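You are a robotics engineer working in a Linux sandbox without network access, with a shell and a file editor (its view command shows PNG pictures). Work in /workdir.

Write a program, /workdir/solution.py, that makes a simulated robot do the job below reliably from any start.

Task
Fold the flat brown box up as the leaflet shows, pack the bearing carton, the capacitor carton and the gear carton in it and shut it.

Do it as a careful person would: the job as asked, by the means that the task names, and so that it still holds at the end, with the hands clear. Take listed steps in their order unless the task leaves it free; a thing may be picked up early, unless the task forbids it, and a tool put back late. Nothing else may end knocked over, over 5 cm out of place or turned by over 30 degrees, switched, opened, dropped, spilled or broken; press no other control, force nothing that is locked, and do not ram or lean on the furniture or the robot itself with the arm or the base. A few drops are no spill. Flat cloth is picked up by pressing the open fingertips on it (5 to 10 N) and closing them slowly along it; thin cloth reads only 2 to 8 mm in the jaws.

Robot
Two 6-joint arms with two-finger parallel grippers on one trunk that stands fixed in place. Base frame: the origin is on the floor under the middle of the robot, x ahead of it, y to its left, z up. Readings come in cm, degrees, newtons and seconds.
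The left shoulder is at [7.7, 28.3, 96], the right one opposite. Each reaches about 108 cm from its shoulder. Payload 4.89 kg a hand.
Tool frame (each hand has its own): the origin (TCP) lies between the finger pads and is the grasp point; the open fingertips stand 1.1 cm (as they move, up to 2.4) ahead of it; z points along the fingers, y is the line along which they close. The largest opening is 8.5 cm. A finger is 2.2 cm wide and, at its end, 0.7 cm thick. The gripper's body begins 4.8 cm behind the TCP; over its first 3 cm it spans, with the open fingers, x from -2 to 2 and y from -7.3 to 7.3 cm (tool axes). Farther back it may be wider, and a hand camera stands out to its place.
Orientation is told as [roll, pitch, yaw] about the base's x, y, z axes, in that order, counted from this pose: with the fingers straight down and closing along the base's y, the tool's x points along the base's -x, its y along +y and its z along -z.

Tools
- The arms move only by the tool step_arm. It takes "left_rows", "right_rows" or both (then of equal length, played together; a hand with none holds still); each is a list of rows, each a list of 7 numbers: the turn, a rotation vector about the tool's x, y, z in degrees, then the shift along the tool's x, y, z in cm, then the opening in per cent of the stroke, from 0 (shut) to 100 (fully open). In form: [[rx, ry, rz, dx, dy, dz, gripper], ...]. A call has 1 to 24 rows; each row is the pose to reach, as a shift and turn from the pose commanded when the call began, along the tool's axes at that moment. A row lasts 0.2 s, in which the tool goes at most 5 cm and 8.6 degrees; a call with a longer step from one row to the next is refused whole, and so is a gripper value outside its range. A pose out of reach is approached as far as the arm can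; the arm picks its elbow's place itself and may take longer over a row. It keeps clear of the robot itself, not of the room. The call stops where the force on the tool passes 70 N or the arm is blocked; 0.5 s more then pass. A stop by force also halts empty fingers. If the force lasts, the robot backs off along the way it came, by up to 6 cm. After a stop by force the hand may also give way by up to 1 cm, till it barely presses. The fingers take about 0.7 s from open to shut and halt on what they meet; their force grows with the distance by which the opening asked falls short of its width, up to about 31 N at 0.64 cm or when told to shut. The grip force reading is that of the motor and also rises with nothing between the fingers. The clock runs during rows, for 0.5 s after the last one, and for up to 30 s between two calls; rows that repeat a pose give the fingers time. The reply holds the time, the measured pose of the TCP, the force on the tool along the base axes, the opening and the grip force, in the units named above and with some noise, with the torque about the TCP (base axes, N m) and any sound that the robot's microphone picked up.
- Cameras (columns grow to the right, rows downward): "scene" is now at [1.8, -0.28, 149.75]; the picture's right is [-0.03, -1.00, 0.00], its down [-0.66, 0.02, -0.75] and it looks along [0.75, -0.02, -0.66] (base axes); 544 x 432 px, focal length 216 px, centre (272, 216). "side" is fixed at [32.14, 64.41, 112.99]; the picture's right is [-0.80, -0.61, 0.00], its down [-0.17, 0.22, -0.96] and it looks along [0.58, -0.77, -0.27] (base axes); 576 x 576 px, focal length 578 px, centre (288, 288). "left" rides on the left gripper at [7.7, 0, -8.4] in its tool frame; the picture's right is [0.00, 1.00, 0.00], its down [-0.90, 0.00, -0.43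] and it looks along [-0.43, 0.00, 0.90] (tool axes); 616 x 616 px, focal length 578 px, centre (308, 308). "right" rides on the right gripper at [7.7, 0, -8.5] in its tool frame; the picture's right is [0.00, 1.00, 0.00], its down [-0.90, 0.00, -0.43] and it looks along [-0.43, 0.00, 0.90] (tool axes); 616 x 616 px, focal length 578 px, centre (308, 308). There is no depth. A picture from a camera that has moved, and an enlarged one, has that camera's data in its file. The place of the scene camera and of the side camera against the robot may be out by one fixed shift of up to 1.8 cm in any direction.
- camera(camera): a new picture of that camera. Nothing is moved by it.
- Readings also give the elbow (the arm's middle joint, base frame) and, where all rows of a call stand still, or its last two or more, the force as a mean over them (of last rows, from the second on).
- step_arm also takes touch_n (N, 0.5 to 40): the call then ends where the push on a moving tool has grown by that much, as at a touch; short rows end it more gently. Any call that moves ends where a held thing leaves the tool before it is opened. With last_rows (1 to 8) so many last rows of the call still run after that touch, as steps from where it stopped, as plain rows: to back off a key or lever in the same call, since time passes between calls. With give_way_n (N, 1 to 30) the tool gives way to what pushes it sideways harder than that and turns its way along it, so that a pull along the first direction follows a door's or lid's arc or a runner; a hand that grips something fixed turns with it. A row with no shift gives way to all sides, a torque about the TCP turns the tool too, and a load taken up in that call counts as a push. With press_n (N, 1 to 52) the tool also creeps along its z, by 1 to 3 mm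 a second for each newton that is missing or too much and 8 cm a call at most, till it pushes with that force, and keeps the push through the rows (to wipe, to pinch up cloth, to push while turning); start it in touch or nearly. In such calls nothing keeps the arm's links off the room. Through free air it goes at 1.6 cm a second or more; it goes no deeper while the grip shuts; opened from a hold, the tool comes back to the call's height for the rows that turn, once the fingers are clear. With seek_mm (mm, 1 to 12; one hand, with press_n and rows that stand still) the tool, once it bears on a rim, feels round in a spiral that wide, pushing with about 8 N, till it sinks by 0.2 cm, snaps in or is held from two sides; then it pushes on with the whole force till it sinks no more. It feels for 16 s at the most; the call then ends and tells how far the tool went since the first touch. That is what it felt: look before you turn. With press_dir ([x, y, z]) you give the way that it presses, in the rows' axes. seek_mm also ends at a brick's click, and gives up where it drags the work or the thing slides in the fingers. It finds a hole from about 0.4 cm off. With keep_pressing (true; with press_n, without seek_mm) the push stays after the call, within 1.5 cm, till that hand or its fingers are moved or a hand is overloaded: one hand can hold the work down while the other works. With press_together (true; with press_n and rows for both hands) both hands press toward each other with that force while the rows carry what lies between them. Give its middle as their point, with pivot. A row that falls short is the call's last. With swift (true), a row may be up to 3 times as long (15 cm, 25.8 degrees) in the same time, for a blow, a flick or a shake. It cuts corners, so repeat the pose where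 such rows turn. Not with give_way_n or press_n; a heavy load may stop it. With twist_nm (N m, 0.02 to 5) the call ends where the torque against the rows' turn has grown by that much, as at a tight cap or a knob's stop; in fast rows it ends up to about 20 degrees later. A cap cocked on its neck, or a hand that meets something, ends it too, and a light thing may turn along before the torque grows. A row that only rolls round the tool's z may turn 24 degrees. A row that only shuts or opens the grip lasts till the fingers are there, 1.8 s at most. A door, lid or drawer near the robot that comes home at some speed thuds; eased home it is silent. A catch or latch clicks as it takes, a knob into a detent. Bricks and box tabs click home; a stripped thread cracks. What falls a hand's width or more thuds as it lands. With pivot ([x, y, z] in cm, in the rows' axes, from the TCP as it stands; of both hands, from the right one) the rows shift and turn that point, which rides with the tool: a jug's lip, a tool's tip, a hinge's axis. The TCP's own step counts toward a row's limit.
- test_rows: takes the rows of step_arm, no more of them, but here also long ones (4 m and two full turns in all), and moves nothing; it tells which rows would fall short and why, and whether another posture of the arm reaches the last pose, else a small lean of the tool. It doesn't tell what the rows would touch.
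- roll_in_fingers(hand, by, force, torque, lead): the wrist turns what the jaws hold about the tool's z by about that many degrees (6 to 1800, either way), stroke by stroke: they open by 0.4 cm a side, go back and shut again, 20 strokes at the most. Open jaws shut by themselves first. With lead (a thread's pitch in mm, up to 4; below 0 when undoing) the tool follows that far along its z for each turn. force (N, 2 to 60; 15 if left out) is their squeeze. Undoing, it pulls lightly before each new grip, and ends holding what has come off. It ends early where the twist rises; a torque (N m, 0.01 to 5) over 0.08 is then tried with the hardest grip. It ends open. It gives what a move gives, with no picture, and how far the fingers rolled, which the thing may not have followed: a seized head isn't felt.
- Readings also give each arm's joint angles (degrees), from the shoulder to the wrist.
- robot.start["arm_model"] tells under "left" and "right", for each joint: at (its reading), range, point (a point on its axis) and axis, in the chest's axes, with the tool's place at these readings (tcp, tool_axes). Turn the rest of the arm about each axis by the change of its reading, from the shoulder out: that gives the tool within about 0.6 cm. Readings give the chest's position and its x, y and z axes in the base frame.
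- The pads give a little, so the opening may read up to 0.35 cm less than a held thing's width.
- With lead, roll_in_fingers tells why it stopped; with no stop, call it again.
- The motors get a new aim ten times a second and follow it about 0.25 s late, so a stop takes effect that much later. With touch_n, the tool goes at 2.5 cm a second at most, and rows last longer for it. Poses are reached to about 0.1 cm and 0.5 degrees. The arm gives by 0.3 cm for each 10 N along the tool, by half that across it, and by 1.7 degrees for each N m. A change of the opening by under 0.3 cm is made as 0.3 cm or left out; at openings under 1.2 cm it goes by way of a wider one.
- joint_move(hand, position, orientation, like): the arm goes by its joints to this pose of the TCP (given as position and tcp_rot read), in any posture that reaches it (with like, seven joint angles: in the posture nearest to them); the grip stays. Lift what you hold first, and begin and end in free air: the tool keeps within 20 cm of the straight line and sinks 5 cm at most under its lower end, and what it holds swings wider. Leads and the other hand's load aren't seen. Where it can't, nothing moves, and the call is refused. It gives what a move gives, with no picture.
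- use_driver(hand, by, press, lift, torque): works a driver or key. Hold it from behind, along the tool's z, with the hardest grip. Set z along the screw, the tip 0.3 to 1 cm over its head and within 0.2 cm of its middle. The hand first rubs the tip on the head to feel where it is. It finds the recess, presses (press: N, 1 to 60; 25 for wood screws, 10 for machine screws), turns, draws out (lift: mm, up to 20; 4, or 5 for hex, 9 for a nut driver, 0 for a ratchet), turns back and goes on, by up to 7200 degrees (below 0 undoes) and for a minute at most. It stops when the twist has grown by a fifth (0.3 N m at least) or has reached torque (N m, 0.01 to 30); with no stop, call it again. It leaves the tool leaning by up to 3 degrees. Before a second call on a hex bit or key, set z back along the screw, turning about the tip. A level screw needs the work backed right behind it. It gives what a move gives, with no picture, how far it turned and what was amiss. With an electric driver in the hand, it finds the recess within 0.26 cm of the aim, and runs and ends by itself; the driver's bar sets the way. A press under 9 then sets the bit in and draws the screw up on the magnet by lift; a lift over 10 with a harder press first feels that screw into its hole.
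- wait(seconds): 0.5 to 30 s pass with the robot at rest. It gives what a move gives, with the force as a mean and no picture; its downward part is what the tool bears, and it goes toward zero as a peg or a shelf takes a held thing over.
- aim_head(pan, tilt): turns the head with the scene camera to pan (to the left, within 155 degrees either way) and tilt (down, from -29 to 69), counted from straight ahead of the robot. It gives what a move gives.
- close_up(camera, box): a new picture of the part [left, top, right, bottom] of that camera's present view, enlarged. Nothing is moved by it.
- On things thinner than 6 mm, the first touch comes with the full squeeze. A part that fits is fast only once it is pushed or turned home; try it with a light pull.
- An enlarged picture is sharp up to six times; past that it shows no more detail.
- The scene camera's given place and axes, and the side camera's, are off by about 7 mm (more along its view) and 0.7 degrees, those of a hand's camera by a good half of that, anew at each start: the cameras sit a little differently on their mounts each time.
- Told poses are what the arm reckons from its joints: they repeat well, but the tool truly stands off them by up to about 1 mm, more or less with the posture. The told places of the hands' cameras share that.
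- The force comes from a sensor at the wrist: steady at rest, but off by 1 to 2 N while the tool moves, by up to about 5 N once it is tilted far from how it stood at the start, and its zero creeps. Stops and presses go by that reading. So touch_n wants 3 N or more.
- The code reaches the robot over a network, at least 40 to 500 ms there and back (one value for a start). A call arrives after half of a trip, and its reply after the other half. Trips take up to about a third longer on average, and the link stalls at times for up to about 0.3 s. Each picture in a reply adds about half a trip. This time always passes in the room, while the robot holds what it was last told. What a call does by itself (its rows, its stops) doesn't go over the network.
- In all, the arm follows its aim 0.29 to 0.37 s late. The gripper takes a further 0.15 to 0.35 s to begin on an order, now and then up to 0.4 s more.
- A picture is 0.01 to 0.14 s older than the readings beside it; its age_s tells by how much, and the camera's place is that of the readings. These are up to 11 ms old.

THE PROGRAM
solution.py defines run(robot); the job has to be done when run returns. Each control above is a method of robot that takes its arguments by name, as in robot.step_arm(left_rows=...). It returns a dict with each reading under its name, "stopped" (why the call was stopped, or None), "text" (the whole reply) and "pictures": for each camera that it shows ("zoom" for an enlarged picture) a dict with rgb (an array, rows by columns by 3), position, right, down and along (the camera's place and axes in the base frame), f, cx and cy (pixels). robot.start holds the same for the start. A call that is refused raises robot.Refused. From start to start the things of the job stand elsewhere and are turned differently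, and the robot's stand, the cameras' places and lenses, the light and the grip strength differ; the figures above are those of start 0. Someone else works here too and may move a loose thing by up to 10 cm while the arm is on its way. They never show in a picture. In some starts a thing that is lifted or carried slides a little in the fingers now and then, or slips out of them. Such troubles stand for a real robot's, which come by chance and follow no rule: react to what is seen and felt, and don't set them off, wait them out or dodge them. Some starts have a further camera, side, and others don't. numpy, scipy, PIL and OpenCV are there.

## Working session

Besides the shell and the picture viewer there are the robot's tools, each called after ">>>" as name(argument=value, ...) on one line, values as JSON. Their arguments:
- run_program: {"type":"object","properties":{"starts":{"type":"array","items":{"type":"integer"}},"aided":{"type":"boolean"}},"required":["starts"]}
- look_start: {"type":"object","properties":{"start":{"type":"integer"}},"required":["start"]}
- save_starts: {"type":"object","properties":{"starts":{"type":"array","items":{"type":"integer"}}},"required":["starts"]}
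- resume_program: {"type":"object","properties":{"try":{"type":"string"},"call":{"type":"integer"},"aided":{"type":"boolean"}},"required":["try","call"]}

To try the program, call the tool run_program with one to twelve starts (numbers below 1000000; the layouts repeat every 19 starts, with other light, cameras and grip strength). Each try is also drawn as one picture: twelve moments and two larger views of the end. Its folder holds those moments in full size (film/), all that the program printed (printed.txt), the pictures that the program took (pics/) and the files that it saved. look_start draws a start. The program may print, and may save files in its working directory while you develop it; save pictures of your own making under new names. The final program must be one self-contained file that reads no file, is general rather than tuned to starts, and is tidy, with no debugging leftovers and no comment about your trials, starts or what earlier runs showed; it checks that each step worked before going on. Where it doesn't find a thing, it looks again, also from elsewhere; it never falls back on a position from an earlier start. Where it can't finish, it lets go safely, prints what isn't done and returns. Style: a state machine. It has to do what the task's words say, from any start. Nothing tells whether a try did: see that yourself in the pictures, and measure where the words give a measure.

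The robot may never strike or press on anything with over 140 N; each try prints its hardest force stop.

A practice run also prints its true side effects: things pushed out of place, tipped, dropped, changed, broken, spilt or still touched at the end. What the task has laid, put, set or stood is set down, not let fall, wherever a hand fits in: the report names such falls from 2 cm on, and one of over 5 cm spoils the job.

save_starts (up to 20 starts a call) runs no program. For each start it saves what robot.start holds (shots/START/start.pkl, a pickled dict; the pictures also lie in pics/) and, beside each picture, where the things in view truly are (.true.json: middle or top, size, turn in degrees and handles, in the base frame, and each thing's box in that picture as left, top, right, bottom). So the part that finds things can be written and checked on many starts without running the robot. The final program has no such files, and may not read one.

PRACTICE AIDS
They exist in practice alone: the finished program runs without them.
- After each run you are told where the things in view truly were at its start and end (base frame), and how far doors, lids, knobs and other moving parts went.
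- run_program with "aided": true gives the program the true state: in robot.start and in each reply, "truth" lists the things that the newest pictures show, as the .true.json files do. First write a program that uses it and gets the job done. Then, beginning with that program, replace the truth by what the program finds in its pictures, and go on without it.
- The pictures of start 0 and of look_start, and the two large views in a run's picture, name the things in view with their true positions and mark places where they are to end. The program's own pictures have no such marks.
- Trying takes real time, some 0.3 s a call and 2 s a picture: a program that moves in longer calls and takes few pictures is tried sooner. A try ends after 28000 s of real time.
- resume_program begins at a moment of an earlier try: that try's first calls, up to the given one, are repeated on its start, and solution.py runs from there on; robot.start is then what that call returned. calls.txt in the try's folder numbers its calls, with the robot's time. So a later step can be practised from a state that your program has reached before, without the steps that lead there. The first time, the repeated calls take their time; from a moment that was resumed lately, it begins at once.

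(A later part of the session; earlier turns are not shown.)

```bash
cd /workdir/dev && ls -la && cat mk.sh && wc -l core.py model.py eyes.py eyes2.py job.py deveyes.py devarms.py opt.py && cat core.py model.py
```

```text
total 220
drwxr-xr-x 3 agent agent  4096 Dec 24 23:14 .
drwxr-xr-x 8 agent agent  4096 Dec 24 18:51 ..
-rw-r--r-- 1 agent agent 11347 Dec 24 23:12 core.py
-rw-r--r-- 1 agent agent   531 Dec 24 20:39 d1.py
-rw-r--r-- 1 agent agent  1531 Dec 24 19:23 d2.py
-rw-r--r-- 1 agent agent  6348 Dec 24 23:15 devarms.py
-rw-r--r-- 1 agent agent  3829 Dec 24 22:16 deveyes.py
-rw-r--r-- 1 agent agent   749 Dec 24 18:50 e1.py
-rw-r--r-- 1 agent agent   786 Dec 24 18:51 e2.py
-rw-r--r-- 1 agent agent   780 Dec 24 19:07 e3.py
-rw-r--r-- 1 agent agent  1380 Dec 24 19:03 e4.py
-rw-r--r-- 1 agent agent  1522 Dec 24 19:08 e5.py
-rw-r--r-- 1 agent agent   191 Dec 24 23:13 ed.py
-rw-r--r-- 1 agent agent  1051 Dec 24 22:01 evalall.py
-rw-r--r-- 1 agent agent  3192 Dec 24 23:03 evalrun.py
-rw-r--r-- 1 agent agent 12501 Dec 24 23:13 eyes.py
-rw-r--r-- 1 agent agent 12167 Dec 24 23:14 eyes2.py
-rw-r--r-- 1 agent agent 13669 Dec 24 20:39 fold.py
-rw-r--r-- 1 agent agent 29974 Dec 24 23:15 job.py
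-rwxr-xr-x 1 agent agent   203 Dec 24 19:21 last.sh
-rw-r--r-- 1 agent agent  3919 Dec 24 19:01 lib.py
-rwxr-xr-x 1 agent agent   170 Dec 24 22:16 mk.sh
-rw-r--r-- 1 agent agent  6342 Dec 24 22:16 model.py
-rw-r--r-- 1 agent agent   669 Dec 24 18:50 mont.py
drwxr-xr-x 2 agent agent  4096 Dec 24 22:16 old
-rw-r--r-- 1 agent agent    16 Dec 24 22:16 opt.py
-rw-r--r-- 1 agent agent  2848 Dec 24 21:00 plan.py
-rw-r--r-- 1 agent agent  1164 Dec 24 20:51 reach.py
-rw-r--r-- 1 agent agent   713 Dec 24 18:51 rect.py
-rw-r--r-- 1 agent agent   529 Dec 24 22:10 t1.py
-rw-r--r-- 1 agent agent   888 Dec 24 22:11 t2.py
-rw-r--r-- 1 agent agent  1002 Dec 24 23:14 t3.py
-rw-r--r-- 1 agent agent  1885 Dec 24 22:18 t4.py
-rw-r--r-- 1 agent agent  1335 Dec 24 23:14 t5.py
-rw-r--r-- 1 agent agent  1370 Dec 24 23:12 t6.py
#!/bin/bash
cd /workdir/dev; cat core.py model.py eyes.py eyes2.py job.py deveyes.py devarms.py opt.py > /workdir/solution.py; python3 -m py_compile /workdir/solution.py
  271 core.py
  137 model.py
  212 eyes.py
  220 eyes2.py
  591 job.py
   60 deveyes.py
   99 devarms.py
    1 opt.py
 1591 total
"""Folds the flat mailer box, packs three cartons in it and shuts it.

Box frame: the origin is on the bench under the middle of the box's floor, u runs across the
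blank (away from the robot), v along it (from the lid to the front wall), z up. Lengths in cm.
"""
from collections import Counter
from contextlib import suppress
from copy import copy
from itertools import product

import numpy as np
import cv2
from scipy.spatial.transform import Rotation

HANDS = LEFT, RIGHT = "left", "right"
STROKE = 8.5
U, V, Z = np.eye(3)


class Trouble(Exception):
    """A step did not work and cannot be made good."""


# ---------------------------------------------------------------- geometry

def vec(*values):
    return np.array(values, float)


def unit(a):
    return a / np.linalg.norm(a)


def turn(axis, degrees):
    return Rotation.from_rotvec(np.radians(degrees) * unit(axis)).as_matrix()


def sin(degrees):
    return np.sin(np.radians(degrees))


def cos(degrees):
    return np.cos(np.radians(degrees))


def steps(first, last, size):
    return np.linspace(first, last, int(np.ceil(abs(last - first) / size)) + 1)


UPRIGHT = np.diag([-1.0, 1.0, -1.0])  # tool axes with the fingers straight down


def attitude(yaw=0.0, lean=0.0, toward=V):
    """Tool axes: fingers down, turned by yaw, then the wrist leant toward a level direction."""
    return turn(np.cross(Z, toward), lean) @ turn(Z, yaw) @ UPRIGHT


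def tip_reach(gap):
    """How far the fingertips stand ahead of the TCP at this opening."""
    return float(np.interp(gap, [0, 2.5, 4, 5.1, 6.5, 7.5, 8.5], [2.33, 2.32, 2.18, 1.99, 1.68, 1.38, 1.02]))


class Pose:
    """A place and axes, and for a hand the opening of its fingers."""

    def __init__(self, place, axes, gap=0.0):
        self.place, self.axes, self.gap = np.array(place, float), axes, gap

    def __matmul__(self, other):
        if isinstance(other, Pose):
            return Pose(self @ other.place, self.axes @ other.axes, other.gap)
        return np.asarray(other) @ self.axes.T + self.place

    def inverse(self):
        return Pose(-self.axes.T @ self.place, self.axes.T)

    def moved(self, shift):
        return Pose(self.place + shift, self.axes, self.gap)

    def drawn_back(self, by):
        return self.moved(-by * self.axes[:, 2])

    def opened(self, gap):
        return Pose(self.place, self.axes, gap)

    def toward(self, goal, count):
        """So many poses in even steps from this one to goal."""
        spin = Rotation.from_matrix(self.axes.T @ goal.axes).as_rotvec()
        return [Pose(self.place + share * (goal.place - self.place),
                     self.axes @ Rotation.from_rotvec(share * spin).as_matrix(), goal.gap)
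                for share in np.arange(1, count + 1) / count]

    def angle_to(self, other):
        return np.degrees(Rotation.from_matrix(self.axes.T @ other.axes).magnitude())

    @property
    def yaw(self):
        return np.degrees(np.arctan2(self.axes[1, 0], self.axes[0, 0]))

    @property
    def tip(self):
        return self @ vec(0, 0, tip_reach(self.gap))


ORIGIN = Pose(vec(0, 0, 0), np.eye(3))


def level_pose(x, y, z, yaw):
    return Pose([x, y, z], turn(Z, yaw))


def tip_at(point, axes, gap=0.0, finger=0):
    """The hand's pose that brings the middle of the fingertips, or one pad's end, to a point."""
    return Pose(point - axes @ vec(0, finger * gap / 2, tip_reach(gap)), axes, gap)


def tip_against(point, axes, push):
    """The pose in which the shut fingers' leading corner, seen along push, is at a point."""
    along = axes.T @ push
    corner = np.clip(along[:2] / 0.15, -1, 1) * vec(1.05, 0.6)
    return tip_at(point - axes[:, :2] @ corner, axes)


# ---------------------------------------------------------------- arms

WRIST = 24.2  # from the TCP back to the middle of the wrist


class Arms:
    """Moves the hands through poses in the base frame and keeps track of what was commanded."""

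    def __init__(self, robot):
        self.robot = robot
        self.reading = robot.start
        self.model = robot.start["arm_model"]
        self.chest = Pose(robot.start["chest position"], np.array(robot.start["chest axes"]).T)
        self.aim = {hand: self.measured(hand) for hand in HANDS}

    def measured(self, hand):
        axes = Rotation.from_euler("xyz", self.reading[hand + "_tcp_rot"], degrees=True).as_matrix()
        gap = min(STROKE, self.reading[hand + "_finger_gap"])
        return Pose(self.reading[hand + "_position"], axes @ UPRIGHT, gap)

    def force(self, hand):
        return np.array(self.reading.get(hand + "_mean force", self.reading[hand + "_wrist_force"]))

    def joint_angles(self, hand):
        return np.array(self.reading[hand + "_joint angles"])

    def chain(self, hand, angles):
        """A point and the direction of each joint's axis, and the tool's pose, at these joint angles."""
        model, pose, joints, axes = self.model[hand], self.chest, [], []
        for at, point, axis, angle in zip(model["at"], np.array(model["point"]), np.array(model["axis"]), angles):
            joints.append(pose @ point)
            axes.append(pose.axes @ axis)
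            if axis.any():
                spin = turn(axis, angle - at)
                pose = pose @ Pose(point - spin @ point, spin)
        return np.array(joints), np.array(axes), pose @ Pose(model["tcp"], np.array(model["tool_axes"]).T)

    def posture(self, hand, goal):
        """Joint angles that reach the goal with the elbow still a little bent, or None."""
        low, high = np.array(self.model[hand]["range"]).T
        low[3] += 11
        angles = self.joint_angles(hand)
        for _ in range(30):
            joints, axes, tool = self.chain(hand, angles)
            miss = np.append(goal.place - tool.place, 20 * Rotation.from_matrix(goal.axes @ tool.axes.T).as_rotvec())
            if np.linalg.norm(miss) < 0.05:
                return angles
            rates = np.hstack([np.cross(axes, tool.place - joints), 20 * axes]).T
            step = np.degrees(np.linalg.lstsq(rates, miss, rcond=None)[0])
            angles = np.clip(angles + step * min(1, 15 / np.abs(step).max()), low, high)
        return None

    def balls(self, hand, angles, gap):
        """The arm's outline as balls, one row of x, y, z and radius for each."""
        joints, _, tool = self.chain(hand, angles)
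        balls = [(tool @ vec(0, side * (gap / 2 + out), z), radius) for side in (-1, 1)
                 for out, z, radius in ((0.3, 1.3, 1.3), (0.5, -0.7, 1.4), (1.3, -3, 2.0))]
        balls += [(tool @ vec(0, side * 5, -6.3), 2.3) for side in (-1, 1)]
        balls += [(tool @ vec(0, 0, z), 4.3) for z in (-8, -12, -16, -20, -24, -27)]
        balls += [(tool @ vec(8.2, 0, -9.6), 2.2), (tool @ vec(5.5, 0, -13), 1.5)]
        wrist = tool @ vec(0, 0, -WRIST)
        for start, end, radius in ((wrist, wrist + 1.3 * (joints[5] - wrist), 4.3), (joints[5], joints[4], 4.3),
                                   (joints[4], joints[3], 5.0), (joints[3], joints[1], 7.0)):
            balls += [(point, radius) for point in np.linspace(start, end, int(np.linalg.norm(end - start) / 3) + 2)]
        return np.array([[*point, radius] for point, radius in balls])

    def _path(self, hand, poses, pace, swing):
        path, last = [], self.aim[hand]
        for pose in poses:
            rows = max(np.linalg.norm(pose.place - last.place) / pace, last.angle_to(pose) / swing, 0.01)
            path += last.toward(pose, int(np.ceil(rows)))
            last = pose
        return path

    def _rows(self, hand, path):
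        back = self.aim[hand].inverse()
        rows = []
        for pose in path:
            step = back @ pose
            spin = Rotation.from_matrix(step.axes).as_rotvec(degrees=True)
            rows.append([*spin.tolist(), *step.place.tolist(), float(np.clip(100 * pose.gap / STROKE, 0, 100))])
        return rows

    def _stopped_at(self, hand, path):
        """After a stop the commanded pose lies on the path, as far along as the tool got."""
        here = self.measured(hand)
        best, least = here.opened(self.aim[hand].gap), 0.5
        for start, end in zip([self.aim[hand]] + path, path):
            line = end.place - start.place
            share = np.clip((here.place - start.place) @ line / max(line @ line, 1e-9), 0, 1)
            place = start.place + share * line
            if np.linalg.norm(place - here.place) < least:
                spin = Rotation.from_matrix(start.axes.T @ end.axes).as_rotvec()
                best = Pose(place, start.axes @ Rotation.from_rotvec(spin * share).as_matrix(), end.gap)
                least = np.linalg.norm(place - here.place)
        return best

    def move(self, plans, pace=3.5, swing=8.0, **options):
        """Plays a list of poses for each hand in plans. Tells why it was stopped, or None."""
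        paths = {hand: self._path(hand, poses, pace, swing) for hand, poses in plans.items()}
        count = max(map(len, paths.values()))
        for path in paths.values():
            path += [path[-1]] * (count - len(path))
        size = int(np.ceil(count / np.ceil(count / 24)))
        for first in range(0, count, size):
            parts = {hand: path[first:first + size] for hand, path in paths.items()}
            rows = {hand + "_rows": self._rows(hand, part) for hand, part in parts.items()}
            self.reading = self.robot.step_arm(**rows, **options)
            stopped = self.reading["stopped"]
            self.note(plans, options)  #DEV
            for hand, part in parts.items():
                self.aim[hand] = self._stopped_at(hand, part) if stopped else part[-1]
            if stopped:
                return stopped
        return None

    def go(self, hand, *poses, **options):
        stopped = self.move({hand: list(poses)}, **options)
        if stopped:
            raise Trouble(f"the {hand} arm was stopped ({stopped})")

    def fly(self, plans, **options):
        """Moves one hand or both to poses in free air, where the readings tell what is commanded."""
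        stopped = self.move(plans, **options)
        if stopped:
            raise Trouble(f"the arms were stopped ({stopped})")
        for hand in plans:
            here, aim = self.measured(hand), self.aim[hand]
            self.aim[hand] = Pose(here.place if np.linalg.norm(here.place - aim.place) > 0.2 else aim.place,
                                  here.axes if here.angle_to(aim) > 0.7 else aim.axes, aim.gap)

    def feel(self, hand, shift, force=3.0, pace=0.12):
        """Moves by shift at the most, until the hand meets something. Tells whether it did."""
        return bool(self.move({hand: [self.aim[hand].moved(shift)]}, pace=pace, touch_n=force))

    def press(self, hand, force, *poses):
        """Presses straight down, on the spot or through the poses, and goes on pressing after the call."""
        aim = self.aim[hand]
        self.go(hand, *(poses or [aim] * 8), pace=0.6, swing=3.0, press_n=force, keep_pressing=True,
                press_dir=(-aim.axes.T @ Z).tolist())

    def grip(self, hand, gap):
        """Sets the opening and tells how wide the fingers then stand."""
        self.move({hand: [self.aim[hand].opened(gap)]})
        return self.measured(hand).gap

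    def wait(self, seconds):
        self.reading = self.robot.wait(seconds=seconds)


# ---------------------------------------------------------------- the blank

CARD = 0.3
HALF = CARD / 2
NEAR, FAR = -1, 1
NAME = {NEAR: "near", FAR: "far"}


def across(root, end, root_half, end_half):
    """The outline of a panel that hangs on a crease across the blank."""
    return [(-root_half, root), (root_half, root), (end_half, end), (-end_half, end)]


class Panel:
    """A convex piece of the flat blank. Its outline begins with the crease that it hangs on."""

    def __init__(self, parent, outline, side=FAR):
        corners = np.array([(side * u, v, 0.0) for u, v in outline])
        if np.cross(corners[1] - corners[0], corners[2] - corners[1])[2] < 0:
            corners = np.roll(corners[::-1], 2, axis=0)
        self.parent, self.corners = parent, corners
        spans = np.roll(corners, -1, axis=0) - corners
        self.runs = spans / np.linalg.norm(spans, axis=1, keepdims=True)
        self.outward = np.cross(self.runs, Z)
        self.depth = ((corners[0] - corners) @ self.outward[0]).max()
        counts = np.maximum(1, (np.linalg.norm(spans, axis=1) / 0.7).astype(int))
        self.edge = np.repeat(np.arange(len(corners)), counts)
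        shares = np.concatenate([(np.arange(count) + 0.5) / count for count in counts])
        self.rim = corners[self.edge] + shares[:, None] * spans[self.edge]

    def folded(self, angle):
        spin = turn(self.runs[0], angle)
        return Pose(self.corners[0] - spin @ self.corners[0], spin)

    def holds(self, points, margin=0.0):
        return (points @ self.outward.T < (self.corners * self.outward).sum(axis=1) + margin).all(axis=1)

    def on_crease(self, points):
        offsets = points - self.corners[0]
        along = offsets @ self.runs[0]
        return (np.abs(offsets @ self.outward[0]) < 0.1) & (along > 0) & (along < (self.corners[1] - self.corners[0]) @ self.runs[0])


PANELS = {
    "floor": Panel(None, across(-8.15, 8.15, 8.65, 8.65)),
    "front wall": Panel("floor", across(8.15, 12.95, 8.75, 8.75)),
    "wall top": Panel("front wall", across(12.95, 13.64, 8.35, 8.35)),
    "inner wall": Panel("wall top", across(13.64, 18.2, 8.35, 8.05)),
    "back wall": Panel("floor", across(-8.15, -12.97, 8.6, 8.6)),
    "lid": Panel("back wall", across(-12.97, -28.26, 8.25, 8.25)),
    "flap": Panel("lid", across(-28.26, -32.3, 7.7, 6.45)),
}
for which, word in NAME.items():
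    PANELS.update({
        f"{word} side": Panel("floor", [(8.65, -7.85), (8.65, 7.85), (13.45, 7.85), (13.45, -7.85)], which),
        f"{word} front ear": Panel(f"{word} side", [(8.95, 7.82), (13.25, 7.82), (13.25, 11.8), (12.2, 13.75), (8.95, 13.75)], which),
        f"{word} back ear": Panel(f"{word} side", [(8.95, -7.82), (13.25, -7.82), (13.25, -11.35), (12.2, -13.3), (8.95, -13.3)], which),
        f"{word} wing": Panel("lid", [(8.2, -27.62), (8.2, -13.57), (8.9, -13.72), (9.65, -14.17), (10.5, -15.07),
                                      (11.4, -16.37), (12.25, -17.97), (12.25, -26.02)], which),
        f"{word} tab": Panel("inner wall", [(3.1, 18.2), (6.3, 18.2), (6.3, 18.5), (3.1, 18.5)], which),
    })


CARTONS = {"bearing": vec(4.4, 4.4, 2.4), "capacitor": vec(3.4, 5.8, 2.6), "gear": vec(4.0, 5.2, 2.2)}


def panel_poses(box, angles):
    """Where each panel's middle plane is. The inner wall's angle counts both creases of the wall's top."""
    roll = angles.get("inner wall", 0.0)
    top = max(roll / 4, roll - 90)
    angles = {**angles, "wall top": top, "inner wall": roll - top}
    poses = {"floor": box @ ORIGIN.moved(HALF * Z)}
    for name, panel in PANELS.items():
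        if panel.parent:
            poses[name] = poses[panel.parent] @ panel.folded(angles.get(name, 0.0))
    return poses


class Crease:
    """A crease seen end on: a point of it, its panel's length, and the panel's way at 0 and 90 degrees."""

    def __init__(self, point, length, out, up=Z):
        self.point, self.length, self.out, self.up = point, length, out, up

    @classmethod
    def of(cls, name, angles, u=0.0, v=0.0):
        """The crease that a panel hangs on, in the box frame, next to the flat blank's point u, v."""
        panel = PANELS[name]
        parent = panel_poses(ORIGIN, angles)[panel.parent]
        root, run = panel.corners[0], panel.runs[0]
        return cls(parent @ (root + (vec(u, v, 0) - root) @ run * run), panel.depth,
                   parent.axes @ -panel.outward[0], parent.axes @ Z)

    def along(self, angle):
        return cos(angle) * self.out + sin(angle) * self.up

    def ahead(self, angle):
        """The direction in which the panel moves as it is folded."""
        return self.along(angle + 90)

    def back(self, angle, radius):
        """A point on the panel's outer face."""
        return self.point + radius * self.along(angle) - HALF * self.ahead(angle)

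    def tip_on(self, angle, radius, axes):
        """The hand's pose with its shut fingertips on the panel's outer face."""
        return tip_against(self.back(angle, radius), axes, self.ahead(angle))

    def pushing(self, angle):
        """The pose in which upright shut fingers hold the panel of a level crease at this angle."""
        if angle > 90:
            return self.tip_on(angle, self.length - 1.4, UPRIGHT)
        corner = self.back(angle, self.length) - 1.4 * Z - 0.55 * cos(angle) ** 2 * self.out
        return tip_against(np.maximum(corner, [-np.inf, -np.inf, CARD]), UPRIGHT, -self.out)


RANGES = {"front wall": (0, 92), "inner wall": (0, 186), "back wall": (0, 92), "lid": (-10, 98), "flap": (0, 105),
          **{f"{word} {part}": span for word in NAME.values()
             for part, span in (("side", (0, 100)), ("front ear", (-30, 110)), ("back ear", (-30, 110)), ("wing", (0, 110)))}}


class Carton:
    """Where a carton's underside is, and its width, length and height as it lies."""

    def __init__(self, pose, size):
        self.pose, self.size = pose, size

    def rim(self):
        """Points round the edge of its top."""
        width, length, height = self.size
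        return self.pose @ (Panel(None, across(-length / 2, length / 2, width / 2, width / 2)).rim + height * Z)

    def lies_like(self, other):
        return bool((self.size == other.size).all() and np.linalg.norm(self.pose.place - other.pose.place) < 2
                    and self.pose.angle_to(other.pose) < 15)
```

```bash
cd /workdir/dev && cat eyes.py
```

```text
# ---------------------------------------------------------------- pictures

FLANKS = 0, 90, 180, 270  # a carton's upright faces, by their turn
BENCH_SHADE = 4.7  # the gear carton has the bench's hue, so pictures of cartons are scaled to show the bench this bright


def band(values, low, high, soft):
    """1 between low and high, fading to 0 over soft beyond them."""
    return np.clip(np.minimum(values - low, high - values) / soft + 1, 0, 1)


def likeness(colour, stuff):
    """How well colours (logarithms of red, green and blue) suit the card, the bench or a carton, from 0 to 1."""
    red, green, blue = np.moveaxis(colour, -1, 0)
    if stuff == "card":
        return band(green - red, -0.30, -0.13, 0.07) * band(blue - red, -0.72, -0.37, 0.15) * band(red, 3.6, 9, 0.3)
    if stuff == "bearing":
        return band(blue - red, 0.3, 9, 0.2) * band(blue - green, 0.15, 9, 0.1)
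    if stuff == "capacitor":
        return band(green - red, 0.15, 9, 0.12) * band(green - blue, 0.14, 9, 0.1)
    wood = band(green - red, -0.8, -0.33, 0.1) * band(blue - red, -9, -0.95, 0.2)
    return wood if stuff == "bench" else wood * band(red, BENCH_SHADE + 0.38, 9, 0.2)


class View:
    """A picture, the place where its camera is told to be, and the arms' outline at that time."""

    def __init__(self, camera, picture, balls, tint):
        self.camera = camera
        self.told = Pose(picture["position"], np.column_stack([picture[key] for key in ("right", "down", "along")]))
        self.pose = self.told
        self.focal, self.centre = picture["f"], vec(picture["cx"], picture["cy"]) - 0.5
        self.colour = np.log(cv2.GaussianBlur(np.float32(picture["rgb"]), (0, 0), 0.7) + 6) - np.float32(tint)
        self.balls = balls[np.linalg.norm(balls[:, :3] - self.told.place, axis=1) > balls[:, 3] + 0.5]

    def mounted(self, error):
        """Corrects the camera's pose by a shift and a rotation vector in its own axes."""
        self.pose = self.told @ Pose(error[:3], Rotation.from_rotvec(error[3:], degrees=True).as_matrix())
        return self

    def without_print(self, point, dark):
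        """A copy with the dark or the light lettering near a point wiped out, and with the bench at its usual shade."""
        plain = copy(self)
        size = 2 * int(0.3 * self.focal / np.linalg.norm(point - self.pose.place)) + 1
        plain.colour = cv2.morphologyEx(self.colour, cv2.MORPH_CLOSE if dark else cv2.MORPH_OPEN, np.ones((size, size)))
        bench = likeness(plain.colour, "bench") > 0.5
        if bench.mean() > 0.05:
            plain.colour += BENCH_SHADE - np.median(plain.colour[bench, 0])
        return plain

    def pixels(self, points):
        local = (points - self.pose.place) @ self.pose.axes
        return self.centre + self.focal * local[..., :2] / np.maximum(local[..., 2:], 0.1)

    def colour_at(self, pixels):
        grid = np.float32(pixels).reshape(len(pixels), -1, 2)
        return cv2.remap(self.colour, grid, None, cv2.INTER_LINEAR, borderMode=cv2.BORDER_REPLICATE).reshape(*pixels.shape[:-1], 3)

    def shows(self, points):
        """Which points lie in the picture and not behind an arm."""
        pixels, rays, balls = self.pixels(points), points - self.pose.place, self.balls[:, :3] - self.pose.place
        inside = ((pixels > 3) & (pixels < np.array(self.colour.shape[1::-1]) - 4)).all(axis=-1)
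        length = np.linalg.norm(rays, axis=-1, keepdims=True)
        along = rays / length @ balls.T
        behind = ((balls ** 2).sum(axis=1) - along ** 2 < self.balls[:, 3] ** 2) & (along > 0) & (along < length)
        return inside & ~behind.any(axis=-1)


class Map:
    """What a view shows of a level plane round a point: for each cell, its likeness to a stuff."""

    def __init__(self, view, stuff, middle, half, grain):
        self.eye, self.grain = view.pose.place, grain
        x, y = (np.arange(middle[k] - half, middle[k] + half, grain) for k in (0, 1))
        self.cells = np.stack([*np.meshgrid(x, y, indexing="ij"), np.full((len(x), len(y)), middle[2])], axis=-1)
        self.seen = np.array([view.shows(row) for row in self.cells])
        self.colour = view.colour_at(view.pixels(self.cells))
        self.likeness = np.float32(likeness(self.colour, stuff) * self.seen)

    def silhouette(self, figure, state, left_out=()):
        """The cells that a figure covers, as the camera sees it."""
        cover, first = np.zeros(self.seen.shape, np.uint8), self.cells[0, 0]
        for name, pose in figure.poses(state).items():
            if name not in left_out:
                rays = pose @ figure.panels[name].corners - self.eye
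                corners = self.eye + rays * (first[2] - self.eye[2]) / np.minimum(rays[:, 2:], -1)
                cv2.fillConvexPoly(cover, np.int32(16 * (corners - first)[:, 1::-1] / self.grain), 1, shift=4)
        return cover

    def score(self, figure, state, left_out=()):
        """Counts against a state what it covers of other colours; for a whole figure, what it covers of its own counts for it."""
        worth = self.likeness * (1 if left_out else 2) - self.seen
        return (worth * self.silhouette(figure, state, left_out)).sum() * self.grain ** 2

    def locate(self, figure, state, yaws, shaded=()):
        """Slides the silhouette over the map at each turn, not minding shaded parts. Tells the best fit and its state."""
        worth, best = np.float32(np.where(self.seen, 2 * self.likeness - 1, -0.1)), (-np.inf, state)
        for yaw in yaws:
            trial = vec(*state[:3], yaw, *state[4:])
            cover = self.silhouette(figure, trial)
            pattern = 1.0 * cover + self.silhouette(figure, trial, shaded) - cv2.dilate(cover, np.ones((7, 7), np.uint8))
            left, top, width, height = cv2.boundingRect(np.uint8(pattern != 0))
            pattern = np.float32(pattern[top:top + height, left:left + width])
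            match = cv2.matchTemplate(worth, pattern, cv2.TM_CCORR) / np.abs(pattern).sum()
            if match.max() > best[0]:
                trial[:2] += self.grain * (np.unravel_index(match.argmax(), match.shape) - vec(top, left))
                best = match.max(), trial
        return best


class Figure:
    """A thing of flat parts. Its state is x, y, z and yaw, followed by the angles of its creases."""

    def __init__(self, stuff, panels, thickness, poses):
        self.stuff, self.panels, self.thickness, self.poses = stuff, panels, thickness, poses

    @classmethod
    def box(cls):
        return cls("card", PANELS, CARD, lambda state: panel_poses(level_pose(*state[:4]), dict(zip(RANGES, state[4:]))))

    @classmethod
    def carton(cls, name, size):
        faces = {"top": (ORIGIN.moved(size[2] * Z), size[0], size[1])}
        for yaw in FLANKS:
            width, depth = size[:2] if yaw % 180 == 0 else size[1::-1]
            faces[yaw] = level_pose(0, 0, 0, yaw) @ Pose([0, -depth / 2, size[2] / 2], turn(U, 90)), width, size[2]
        panels = {key: Panel(None, across(-b / 2, b / 2, a / 2, a / 2)) for key, (_, a, b) in faces.items()}
        return cls(name, panels, 0.0, lambda state: {key: level_pose(*state) @ face[0] for key, face in faces.items()})


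class Edges:
    """The rim points of a figure that a view should show, and the edges that the picture has near them."""

    def __init__(self, view, figure, state, reach, left_out=()):
        self.view = view
        poses = {name: pose for name, pose in figure.poses(state).items() if name not in left_out}
        self.parts, self.local, points, runs, outward, through = self._rims(figure, poses)
        seen = view.shows(points) & ~self._hidden(figure, poses, points)
        at = view.pixels(points)
        self.scale = view.focal / ((points - view.pose.place) @ view.pose.axes[:, 2])
        run, out, through = ((view.pixels(points + 0.01 * way) - at) / (0.01 * self.scale[:, None])
                             for way in (runs, outward, through))
        length = np.linalg.norm(run, axis=1)
        normal = run[:, ::-1] * (1, -1) / length[:, None]
        facing = (normal * out).sum(axis=1)
        normal *= np.where(facing < 0, -1, 1)[:, None]
        seen &= length > 0.3
        self.parts, self.local, self.scale, self.normal = self.parts[seen], self.local[seen], self.scale[seen], normal[seen]
        self.strength, self.found = np.zeros(0), at[seen]
        if seen.any():
            cut = (through * normal).sum(axis=1) * figure.thickness
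            self._search(figure.stuff, run[seen], cut[seen], np.abs(facing[seen]), reach)

    def _rims(self, figure, poses):
        """Rim points on the faces turned to the camera. Of creases, only those that stand out as a ridge."""
        sides = {name: np.sign((self.view.pose.place - pose @ figure.panels[name].corners[0]) @ pose.axes[:, 2])
                 for name, pose in poses.items()}
        rims = []
        for name, pose in poses.items():
            panel, normal, side = figure.panels[name], pose.axes[:, 2], sides[name]
            keep = np.ones(len(panel.rim), bool)
            for other in poses:
                if name == figure.panels[other].parent or other == panel.parent:
                    if side > 0 or (sides[other] < 0 and poses[other].axes[:, 2] @ normal > cos(30)):
                        keep &= ~(panel if other == panel.parent else figure.panels[other]).on_crease(panel.rim)
            local, edge = panel.rim[keep] + side * figure.thickness / 2 * Z, panel.edge[keep]
            rims.append((np.full(len(local), name, object), local, pose @ local, panel.runs[edge] @ pose.axes.T,
                         panel.outward[edge] @ pose.axes.T, np.tile(-side * normal, (len(local), 1))))
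        return map(np.concatenate, zip(*rims))

    def _hidden(self, figure, poses, points):
        hidden = np.zeros(len(points), bool)
        for name, pose in poses.items():
            eye, local = (self.view.pose.place - pose.place) @ pose.axes, (points - pose.place) @ pose.axes
            beyond = (local[:, 2] * np.sign(eye[2]) < -0.05) & (self.parts != name)
            share = local[beyond, 2:] / (local[beyond, 2:] - eye[2])
            hidden[beyond] |= figure.panels[name].holds(local[beyond] + share * (eye - local[beyond]), figure.thickness / 2)
        return hidden

    def _search(self, stuff, run, cut, facing, reach):
        """Seeks the strongest edge across each rim point; a cut face that shows adds a second edge behind it."""
        grain, span, inner = 0.05, 2, 8
        count = int(reach / grain)
        offsets = grain * np.arange(-count - inner, count + inner + 1)
        across_rim = self.found[:, None] + (self.scale[:, None] * self.normal)[:, None] * offsets[:, None]
        along_rim = (self.scale[:, None] * run)[:, None] * np.linspace(-0.3, 0.3, 5)[:, None]
        colour = self.view.colour_at(across_rim[:, :, None] + along_rim[:, None]).mean(axis=2)
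        contrast = np.sqrt(((np.roll(colour, span, axis=1) - np.roll(colour, -span, axis=1)) ** 2).mean(axis=2))
        rows, places = np.arange(len(run))[:, None], np.arange(inner, inner + 2 * count + 1)
        behind = np.round(np.maximum(cut, 0) / grain).astype(int)[:, None]
        strength = (np.sqrt(contrast[:, places]) + np.sqrt(contrast[rows, places + behind])) ** 2 / 4
        within = np.where((facing < 0.12) & (cut > 0), -3, np.clip(facing * 2 / grain, 3, 5)).astype(int)[:, None]
        strength *= 0.1 + 0.9 * likeness(colour[rows, places - within], stuff)
        best = np.argmax(strength * np.exp(-0.7 * (offsets[places] / reach) ** 2), axis=1)
        self.strength = strength[rows[:, 0], best]
        self.found = across_rim[rows[:, 0], places[best]]

    def score(self):
        """Above zero for each rim point that has an edge by it, below for each that has none. An edge counts once."""
        apart = (self.found[:, None] - self.found) / self.scale[:, None, None]
        beside = np.abs((apart * self.normal[:, None]).sum(axis=2)) < 0.2
        sharing = (beside * np.maximum(0, 1 - np.linalg.norm(apart, axis=2) / 0.7)).sum(axis=1)
        return np.clip(0.4 * np.log(self.strength / 0.07 + 0.01), -0.6, 0.6) / sharing

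    def misses(self, poses):
        """How far each edge that was found lies from its rim point, in cm."""
        points = np.empty_like(self.local)
        for name in set(self.parts):
            points[self.parts == name] = poses[name] @ self.local[self.parts == name]
        return ((self.view.pixels(points) - self.found) * self.normal).sum(axis=1) / self.scale
```

```bash
cd /workdir/dev && cat eyes2.py
```

```text
# ---------------------------------------------------------------- eyes

BOX = Figure.box()
FLAT = np.zeros(len(RANGES))
YAWS = range(-45, 46, 3)
CARD_COLOUR = vec(0, -0.2, -0.52)
MOUNT_ERRORS = {"scene": vec(1.2, 1.2, 1.4, 0.6, 0.6, 0.6), **{hand: vec(0.3, 0.3, 0.4, 0.35, 0.35, 0.35) for hand in HANDS}}


def state_of(pose, angles=None):
    return vec(*pose.place, pose.yaw, *([angles[name] for name in RANGES] if angles else []))


def family(names):
    """These panels and all that hang on them."""
    found = set(names)
    for name, panel in PANELS.items():
        if panel.parent in found:
            found.add(name)
    return found


class Eyes:
    """Takes pictures and fits the box and the cartons to them."""

    def __init__(self, robot, arms):
        self.robot, self.arms = robot, arms
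        self.mounts = {camera: np.zeros(6) for camera in MOUNT_ERRORS}
        self.tints = {camera: np.zeros(3) for camera in MOUNT_ERRORS}
        self.survey = []
        self.overview = None

    # ------------------------------------------------------------ taking pictures

    def _view(self, camera, picture):
        balls = np.vstack([self.arms.balls(hand, self.arms.joint_angles(hand), self.arms.measured(hand).gap) for hand in HANDS])
        return View(camera, picture, balls, self.tints[camera]).mounted(self.mounts[camera])

    def view(self, camera):
        return self._view(camera, self.robot.camera(camera=camera)["pictures"][camera])

    def face(self, point):
        """Turns the head to a point."""
        way = point - self.view("scene").pose.place
        self.robot.aim_head(pan=float(np.degrees(np.arctan2(way[1], way[0]))),
                            tilt=float(np.degrees(np.arctan2(-way[2], np.linalg.norm(way[:2])))))
        self.overview = self.view("scene")

    def close_up(self, point, half):
        """The scene camera's picture of all within half of a point, as far as it is in its view."""
        whole = self.overview
        size = np.array(whole.colour.shape[1::-1])
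        span = size * min(0.5, whole.focal * half / ((point - whole.pose.place) @ whole.pose.axes[:, 2]) / size[0])
        middle = np.clip(whole.pixels(point), span, size - span)
        box = [*(middle - span).astype(int).tolist(), *(middle + span).astype(int).tolist()]
        return self._view("scene", self.robot.close_up(camera="scene", box=box)["pictures"]["zoom"])

    # ------------------------------------------------------------ fitting

    def fit(self, figure, state, spread, views, reaches, left_out=(), cameras=()):
        """Moves a state, and the mounts of the named cameras, till the figure's rims lie on the pictures' edges."""
        start = np.concatenate([state, *[np.zeros(6) for _ in cameras]])
        scale = np.concatenate([spread, *[MOUNT_ERRORS[camera] for camera in cameras]])
        free = np.flatnonzero(scale)
        values = np.concatenate([state, *[self.mounts[camera] for camera in cameras]])

        def take(values):
            self.mounts.update(zip(cameras, values[len(state):].reshape(-1, 6)))
            for view in views if cameras else ():
                view.mounted(self.mounts[view.camera])
            return values[:len(state)]

        def misses(values):
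            poses = figure.poses(take(values))
            return np.concatenate([some.misses(poses) for some in edges])

        for reach in reaches:
            edges = [Edges(view, figure, take(values), reach, left_out) for view in views]
            miss, weight = misses(values), np.tanh(np.concatenate([some.strength for some in edges]) / 0.2) ** 2 / 0.3 ** 2
            rates = np.array([misses(values + 0.01 * scale * np.eye(len(values))[k]) - miss for k in free]).T / 0.01
            step = np.zeros(len(free))
            for width in np.geomspace(reach, max(0.06, reach / 5), 6):
                trust = rates.T * weight / (1 + ((miss + rates @ step) / width) ** 2)
                step = -np.linalg.solve(trust @ rates + np.eye(len(free)), trust @ miss + (values - start)[free] / scale[free])
            values[free] += step * scale[free]
        return take(values)

    @staticmethod
    def scores(figure, state, views, reach=0.15, left_out=()):
        """The part and the score of each rim point in view."""
        edges = [Edges(view, figure, state, reach, left_out) for view in views]
        return np.concatenate([some.parts for some in edges]), np.concatenate([some.score() for some in edges])

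    def rating(self, state, views, maps, left_out=()):
        """How well a state of the box agrees with the pictures, by its edges and by its silhouette."""
        return (self.scores(BOX, state, views, 0.25, left_out)[1].sum()
                + sum(plan.score(BOX, state, left_out) for plan in maps))

    def unfold(self, state, views, maps, unsure):
        """Tries the unsure creases through their ranges, from the floor outward, keeping the likeliest few states."""
        names = [name for name in PANELS if name in unsure]
        states = [state]
        for done, name in enumerate(names, 1):
            left_out, scored = family(names[done:]), []
            index = 4 + list(RANGES).index(name)
            for known in states:
                trials = [vec(*known[:index], angle, *known[index + 1:])
                          for angle in steps(*RANGES[name], 1.5 if name in ("back wall", "lid") else 3)]
                sums = [self.rating(trial, views, maps, left_out) - 0.02 * abs(trial[index] - state[index]) for trial in trials]
                scored += [(total, trial) for k, (total, trial) in enumerate(zip(sums, trials))
                           if total == max(sums[max(0, k - 2):k + 3])]
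            states = [trial for _, trial in sorted(scored, key=lambda pair: -pair[0])[:3]]
        return states

    # ------------------------------------------------------------ the box

    def find_blank(self):
        """Looks for the flat blank ahead, and then to either side."""
        for y in (0, 45, -45):
            self.face(vec(70, y, 76))
            view = self.close_up(vec(70, y, 76), 60)
            match, state = max((Map(view, "card", vec(70, y, z), 62, 0.6).locate(BOX, vec(70, y, z, 0, *FLAT), YAWS)
                                for z in range(64, 90, 4)), key=lambda found: found[0])
            print('     locate', match, state[:4])  #DEV
            if match > 0.5:
                return level_pose(*self.fit(BOX, state, vec(3, 3, 3, 4, *FLAT), [view], (2, 1.2, 0.6, 0.4))[:4])
        raise Trouble("the blank is nowhere to be seen")

    def calibrate(self, views, box):
        """Fits the flat blank and the cameras' mounts to pictures from several sides."""
        self.survey = views
        state = self.fit(BOX, vec(*state_of(box), *FLAT), vec(3, 3, 3, 3, *FLAT), views,
                         (3, 2, 1.2, 0.8, 0.5, 0.3, 0.2, 0.2), cameras=list(self.mounts))
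        quality = [self.scores(BOX, state, [view])[1].mean() for view in views]
        print('     calibrated', state[:4], np.array(quality), self.mounts)  #DEV
        if min(quality) < 0.1:
            self.mounts = {camera: np.zeros(6) for camera in MOUNT_ERRORS}
            raise Trouble("the pictures of the blank do not agree")
        self.surveyed = state
        spots = level_pose(*state[:4]) @ np.array([(u, v, CARD) for u in range(-7, 8, 2) for v in range(-30, 18, 2)])
        for camera in self.tints:
            colour = np.median(np.vstack([view.colour_at(view.pixels(spots[view.shows(spots)]))
                                          for view in views if view.camera == camera]), axis=0)
            self.tints[camera] += colour - colour[0] - CARD_COLOUR
        return level_pose(*state[:4])

    def settle(self, box, height):
        """Fits the survey's pictures anew to the bench's height as it was felt. Tells the box's corrected pose."""
        was = self.surveyed
        spread = vec(3, 3, 0.02, 3, *FLAT)
        self.surveyed = self.fit(BOX, vec(*was[:2], height, *was[3:]), spread, self.survey, (0.5, 0.3, 0.2), cameras=list(self.mounts))
        print('     settled', self.surveyed[:4], self.mounts)  #DEV
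        return level_pose(*(state_of(box) + (self.surveyed - was)[:4]))

    def measure(self, hand, box, angles, unsure):
        """Where the box is and how its creases stand, by the scene camera and a hand's."""
        views = [self.close_up(box @ vec(0, -7, 2), 30), self.view(hand)]
        lying = vec(1.5, 1.5, 0, 3, *FLAT)
        bending = vec(0.5, 0.5, 0, 1, *np.full(len(RANGES), 4.0))
        loose = family(unsure)
        state = self.fit(BOX, state_of(box, angles), lying, views, (1.2, 0.6, 0.3), loose)
        quality = self.scores(BOX, state, views, 0.2, loose)[1].mean()
        if quality < 0.15:
            views[0] = self.close_up(box @ vec(0, -7, 2), 45)
            match, state = Map(views[0], "card", state, 55, 0.5).locate(BOX, state, YAWS)
            print('     locate', match, state[:4])  #DEV
            if match < 0.3:
                raise Trouble("the box is not where it was")
            state = self.fit(BOX, state, lying, views, (1.5, 0.8, 0.5, 0.3), loose)
        maps = [Map(view, "card", state[:3] - 7 * V, 34, 0.34) for view in views]
        for _ in range(2):
            fits = [self.fit(BOX, trial, bending, views, (0.4, 0.2)) for trial in self.unfold(state, views, maps, unsure)]
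            state = max(fits, key=lambda trial: self.rating(trial, views, maps))
            parts, scores = self.scores(BOX, state, views, 0.2)
            unsure = {name for name in RANGES if name not in unsure and scores[parts == name].sum() < -2.5}
            self.report = quality, scores.mean(), unsure, views, state  #DEV
            if not unsure:
                break
        return level_pose(*state[:4]), dict(zip(RANGES, state[4:]))

    def find_bench_edge(self, box):
        """How far ahead the bench begins: where its top, followed toward the robot, changes its shade."""
        plan = Map(self.survey[0].mounted(self.mounts["scene"]), "card", box @ vec(0, -7, 0), 34, 0.5)
        bare = plan.seen & (cv2.dilate(plan.likeness, np.ones((3, 3))) < 0.3)
        for row in range(len(bare) // 2, 3, -1):
            columns = bare[row - 3:row + 4].all(axis=0)
            if columns.sum() > 10:
                nearer, farther = (np.median(plan.colour[first:first + 3, columns], axis=0) for first in (row - 3, row + 1))
                if np.abs(np.median(farther - nearer, axis=0)).max() > 0.2:
                    return plan.cells[row, 0, 0] - 0.7
        return box.place[0] - 12

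    # ------------------------------------------------------------ the cartons

    def find_carton(self, name, view, middle, half, nearest):
        """The carton within half of a point and no nearer than that, on whichever face it lies, or None."""
        def locate(figure, point, half, grain, step):
            plan = Map(view, name, point, half, grain)
            plan.likeness[plan.cells[..., 0] < nearest] = 0
            return plan.locate(figure, vec(*point, 0), range(-90, 90, step), FLANKS)

        view, fits = view.without_print(middle, dark=name == "gear"), []
        match, rough = locate(Figure.carton(name, CARTONS[name]), middle, half, 0.33, 15)
        for turns in range(3):
            size = np.roll(CARTONS[name], turns)
            size[:2].sort()
            figure = Figure.carton(name, size)
            state = self.fit(figure, locate(figure, rough[:3], 9, 0.2, 6)[1], vec(1, 1, 0.3, 8), [view], (0.7, 0.4, 0.25, 0.2))
            parts, scores = self.scores(figure, state, [view])
            top = scores[parts == "top"]
            count = len(figure.panels["top"].rim)
            fits.append((top.sum() / count + 0.08 * (turns == 0), (top > 0).sum() / count, state, size))
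        _, outlined, state, size = max(fits, key=lambda fit: fit[0])
        self.report = match, [round(fit[0], 2) for fit in fits], outlined, state, size  #DEV
        if match < 0.35 or outlined < 0.7:
            return None
        symmetry = 90 if size[0] == size[1] else 180
        return Carton(level_pose(*state[:3], (state[3] + symmetry / 2) % symmetry - symmetry / 2), size)
```

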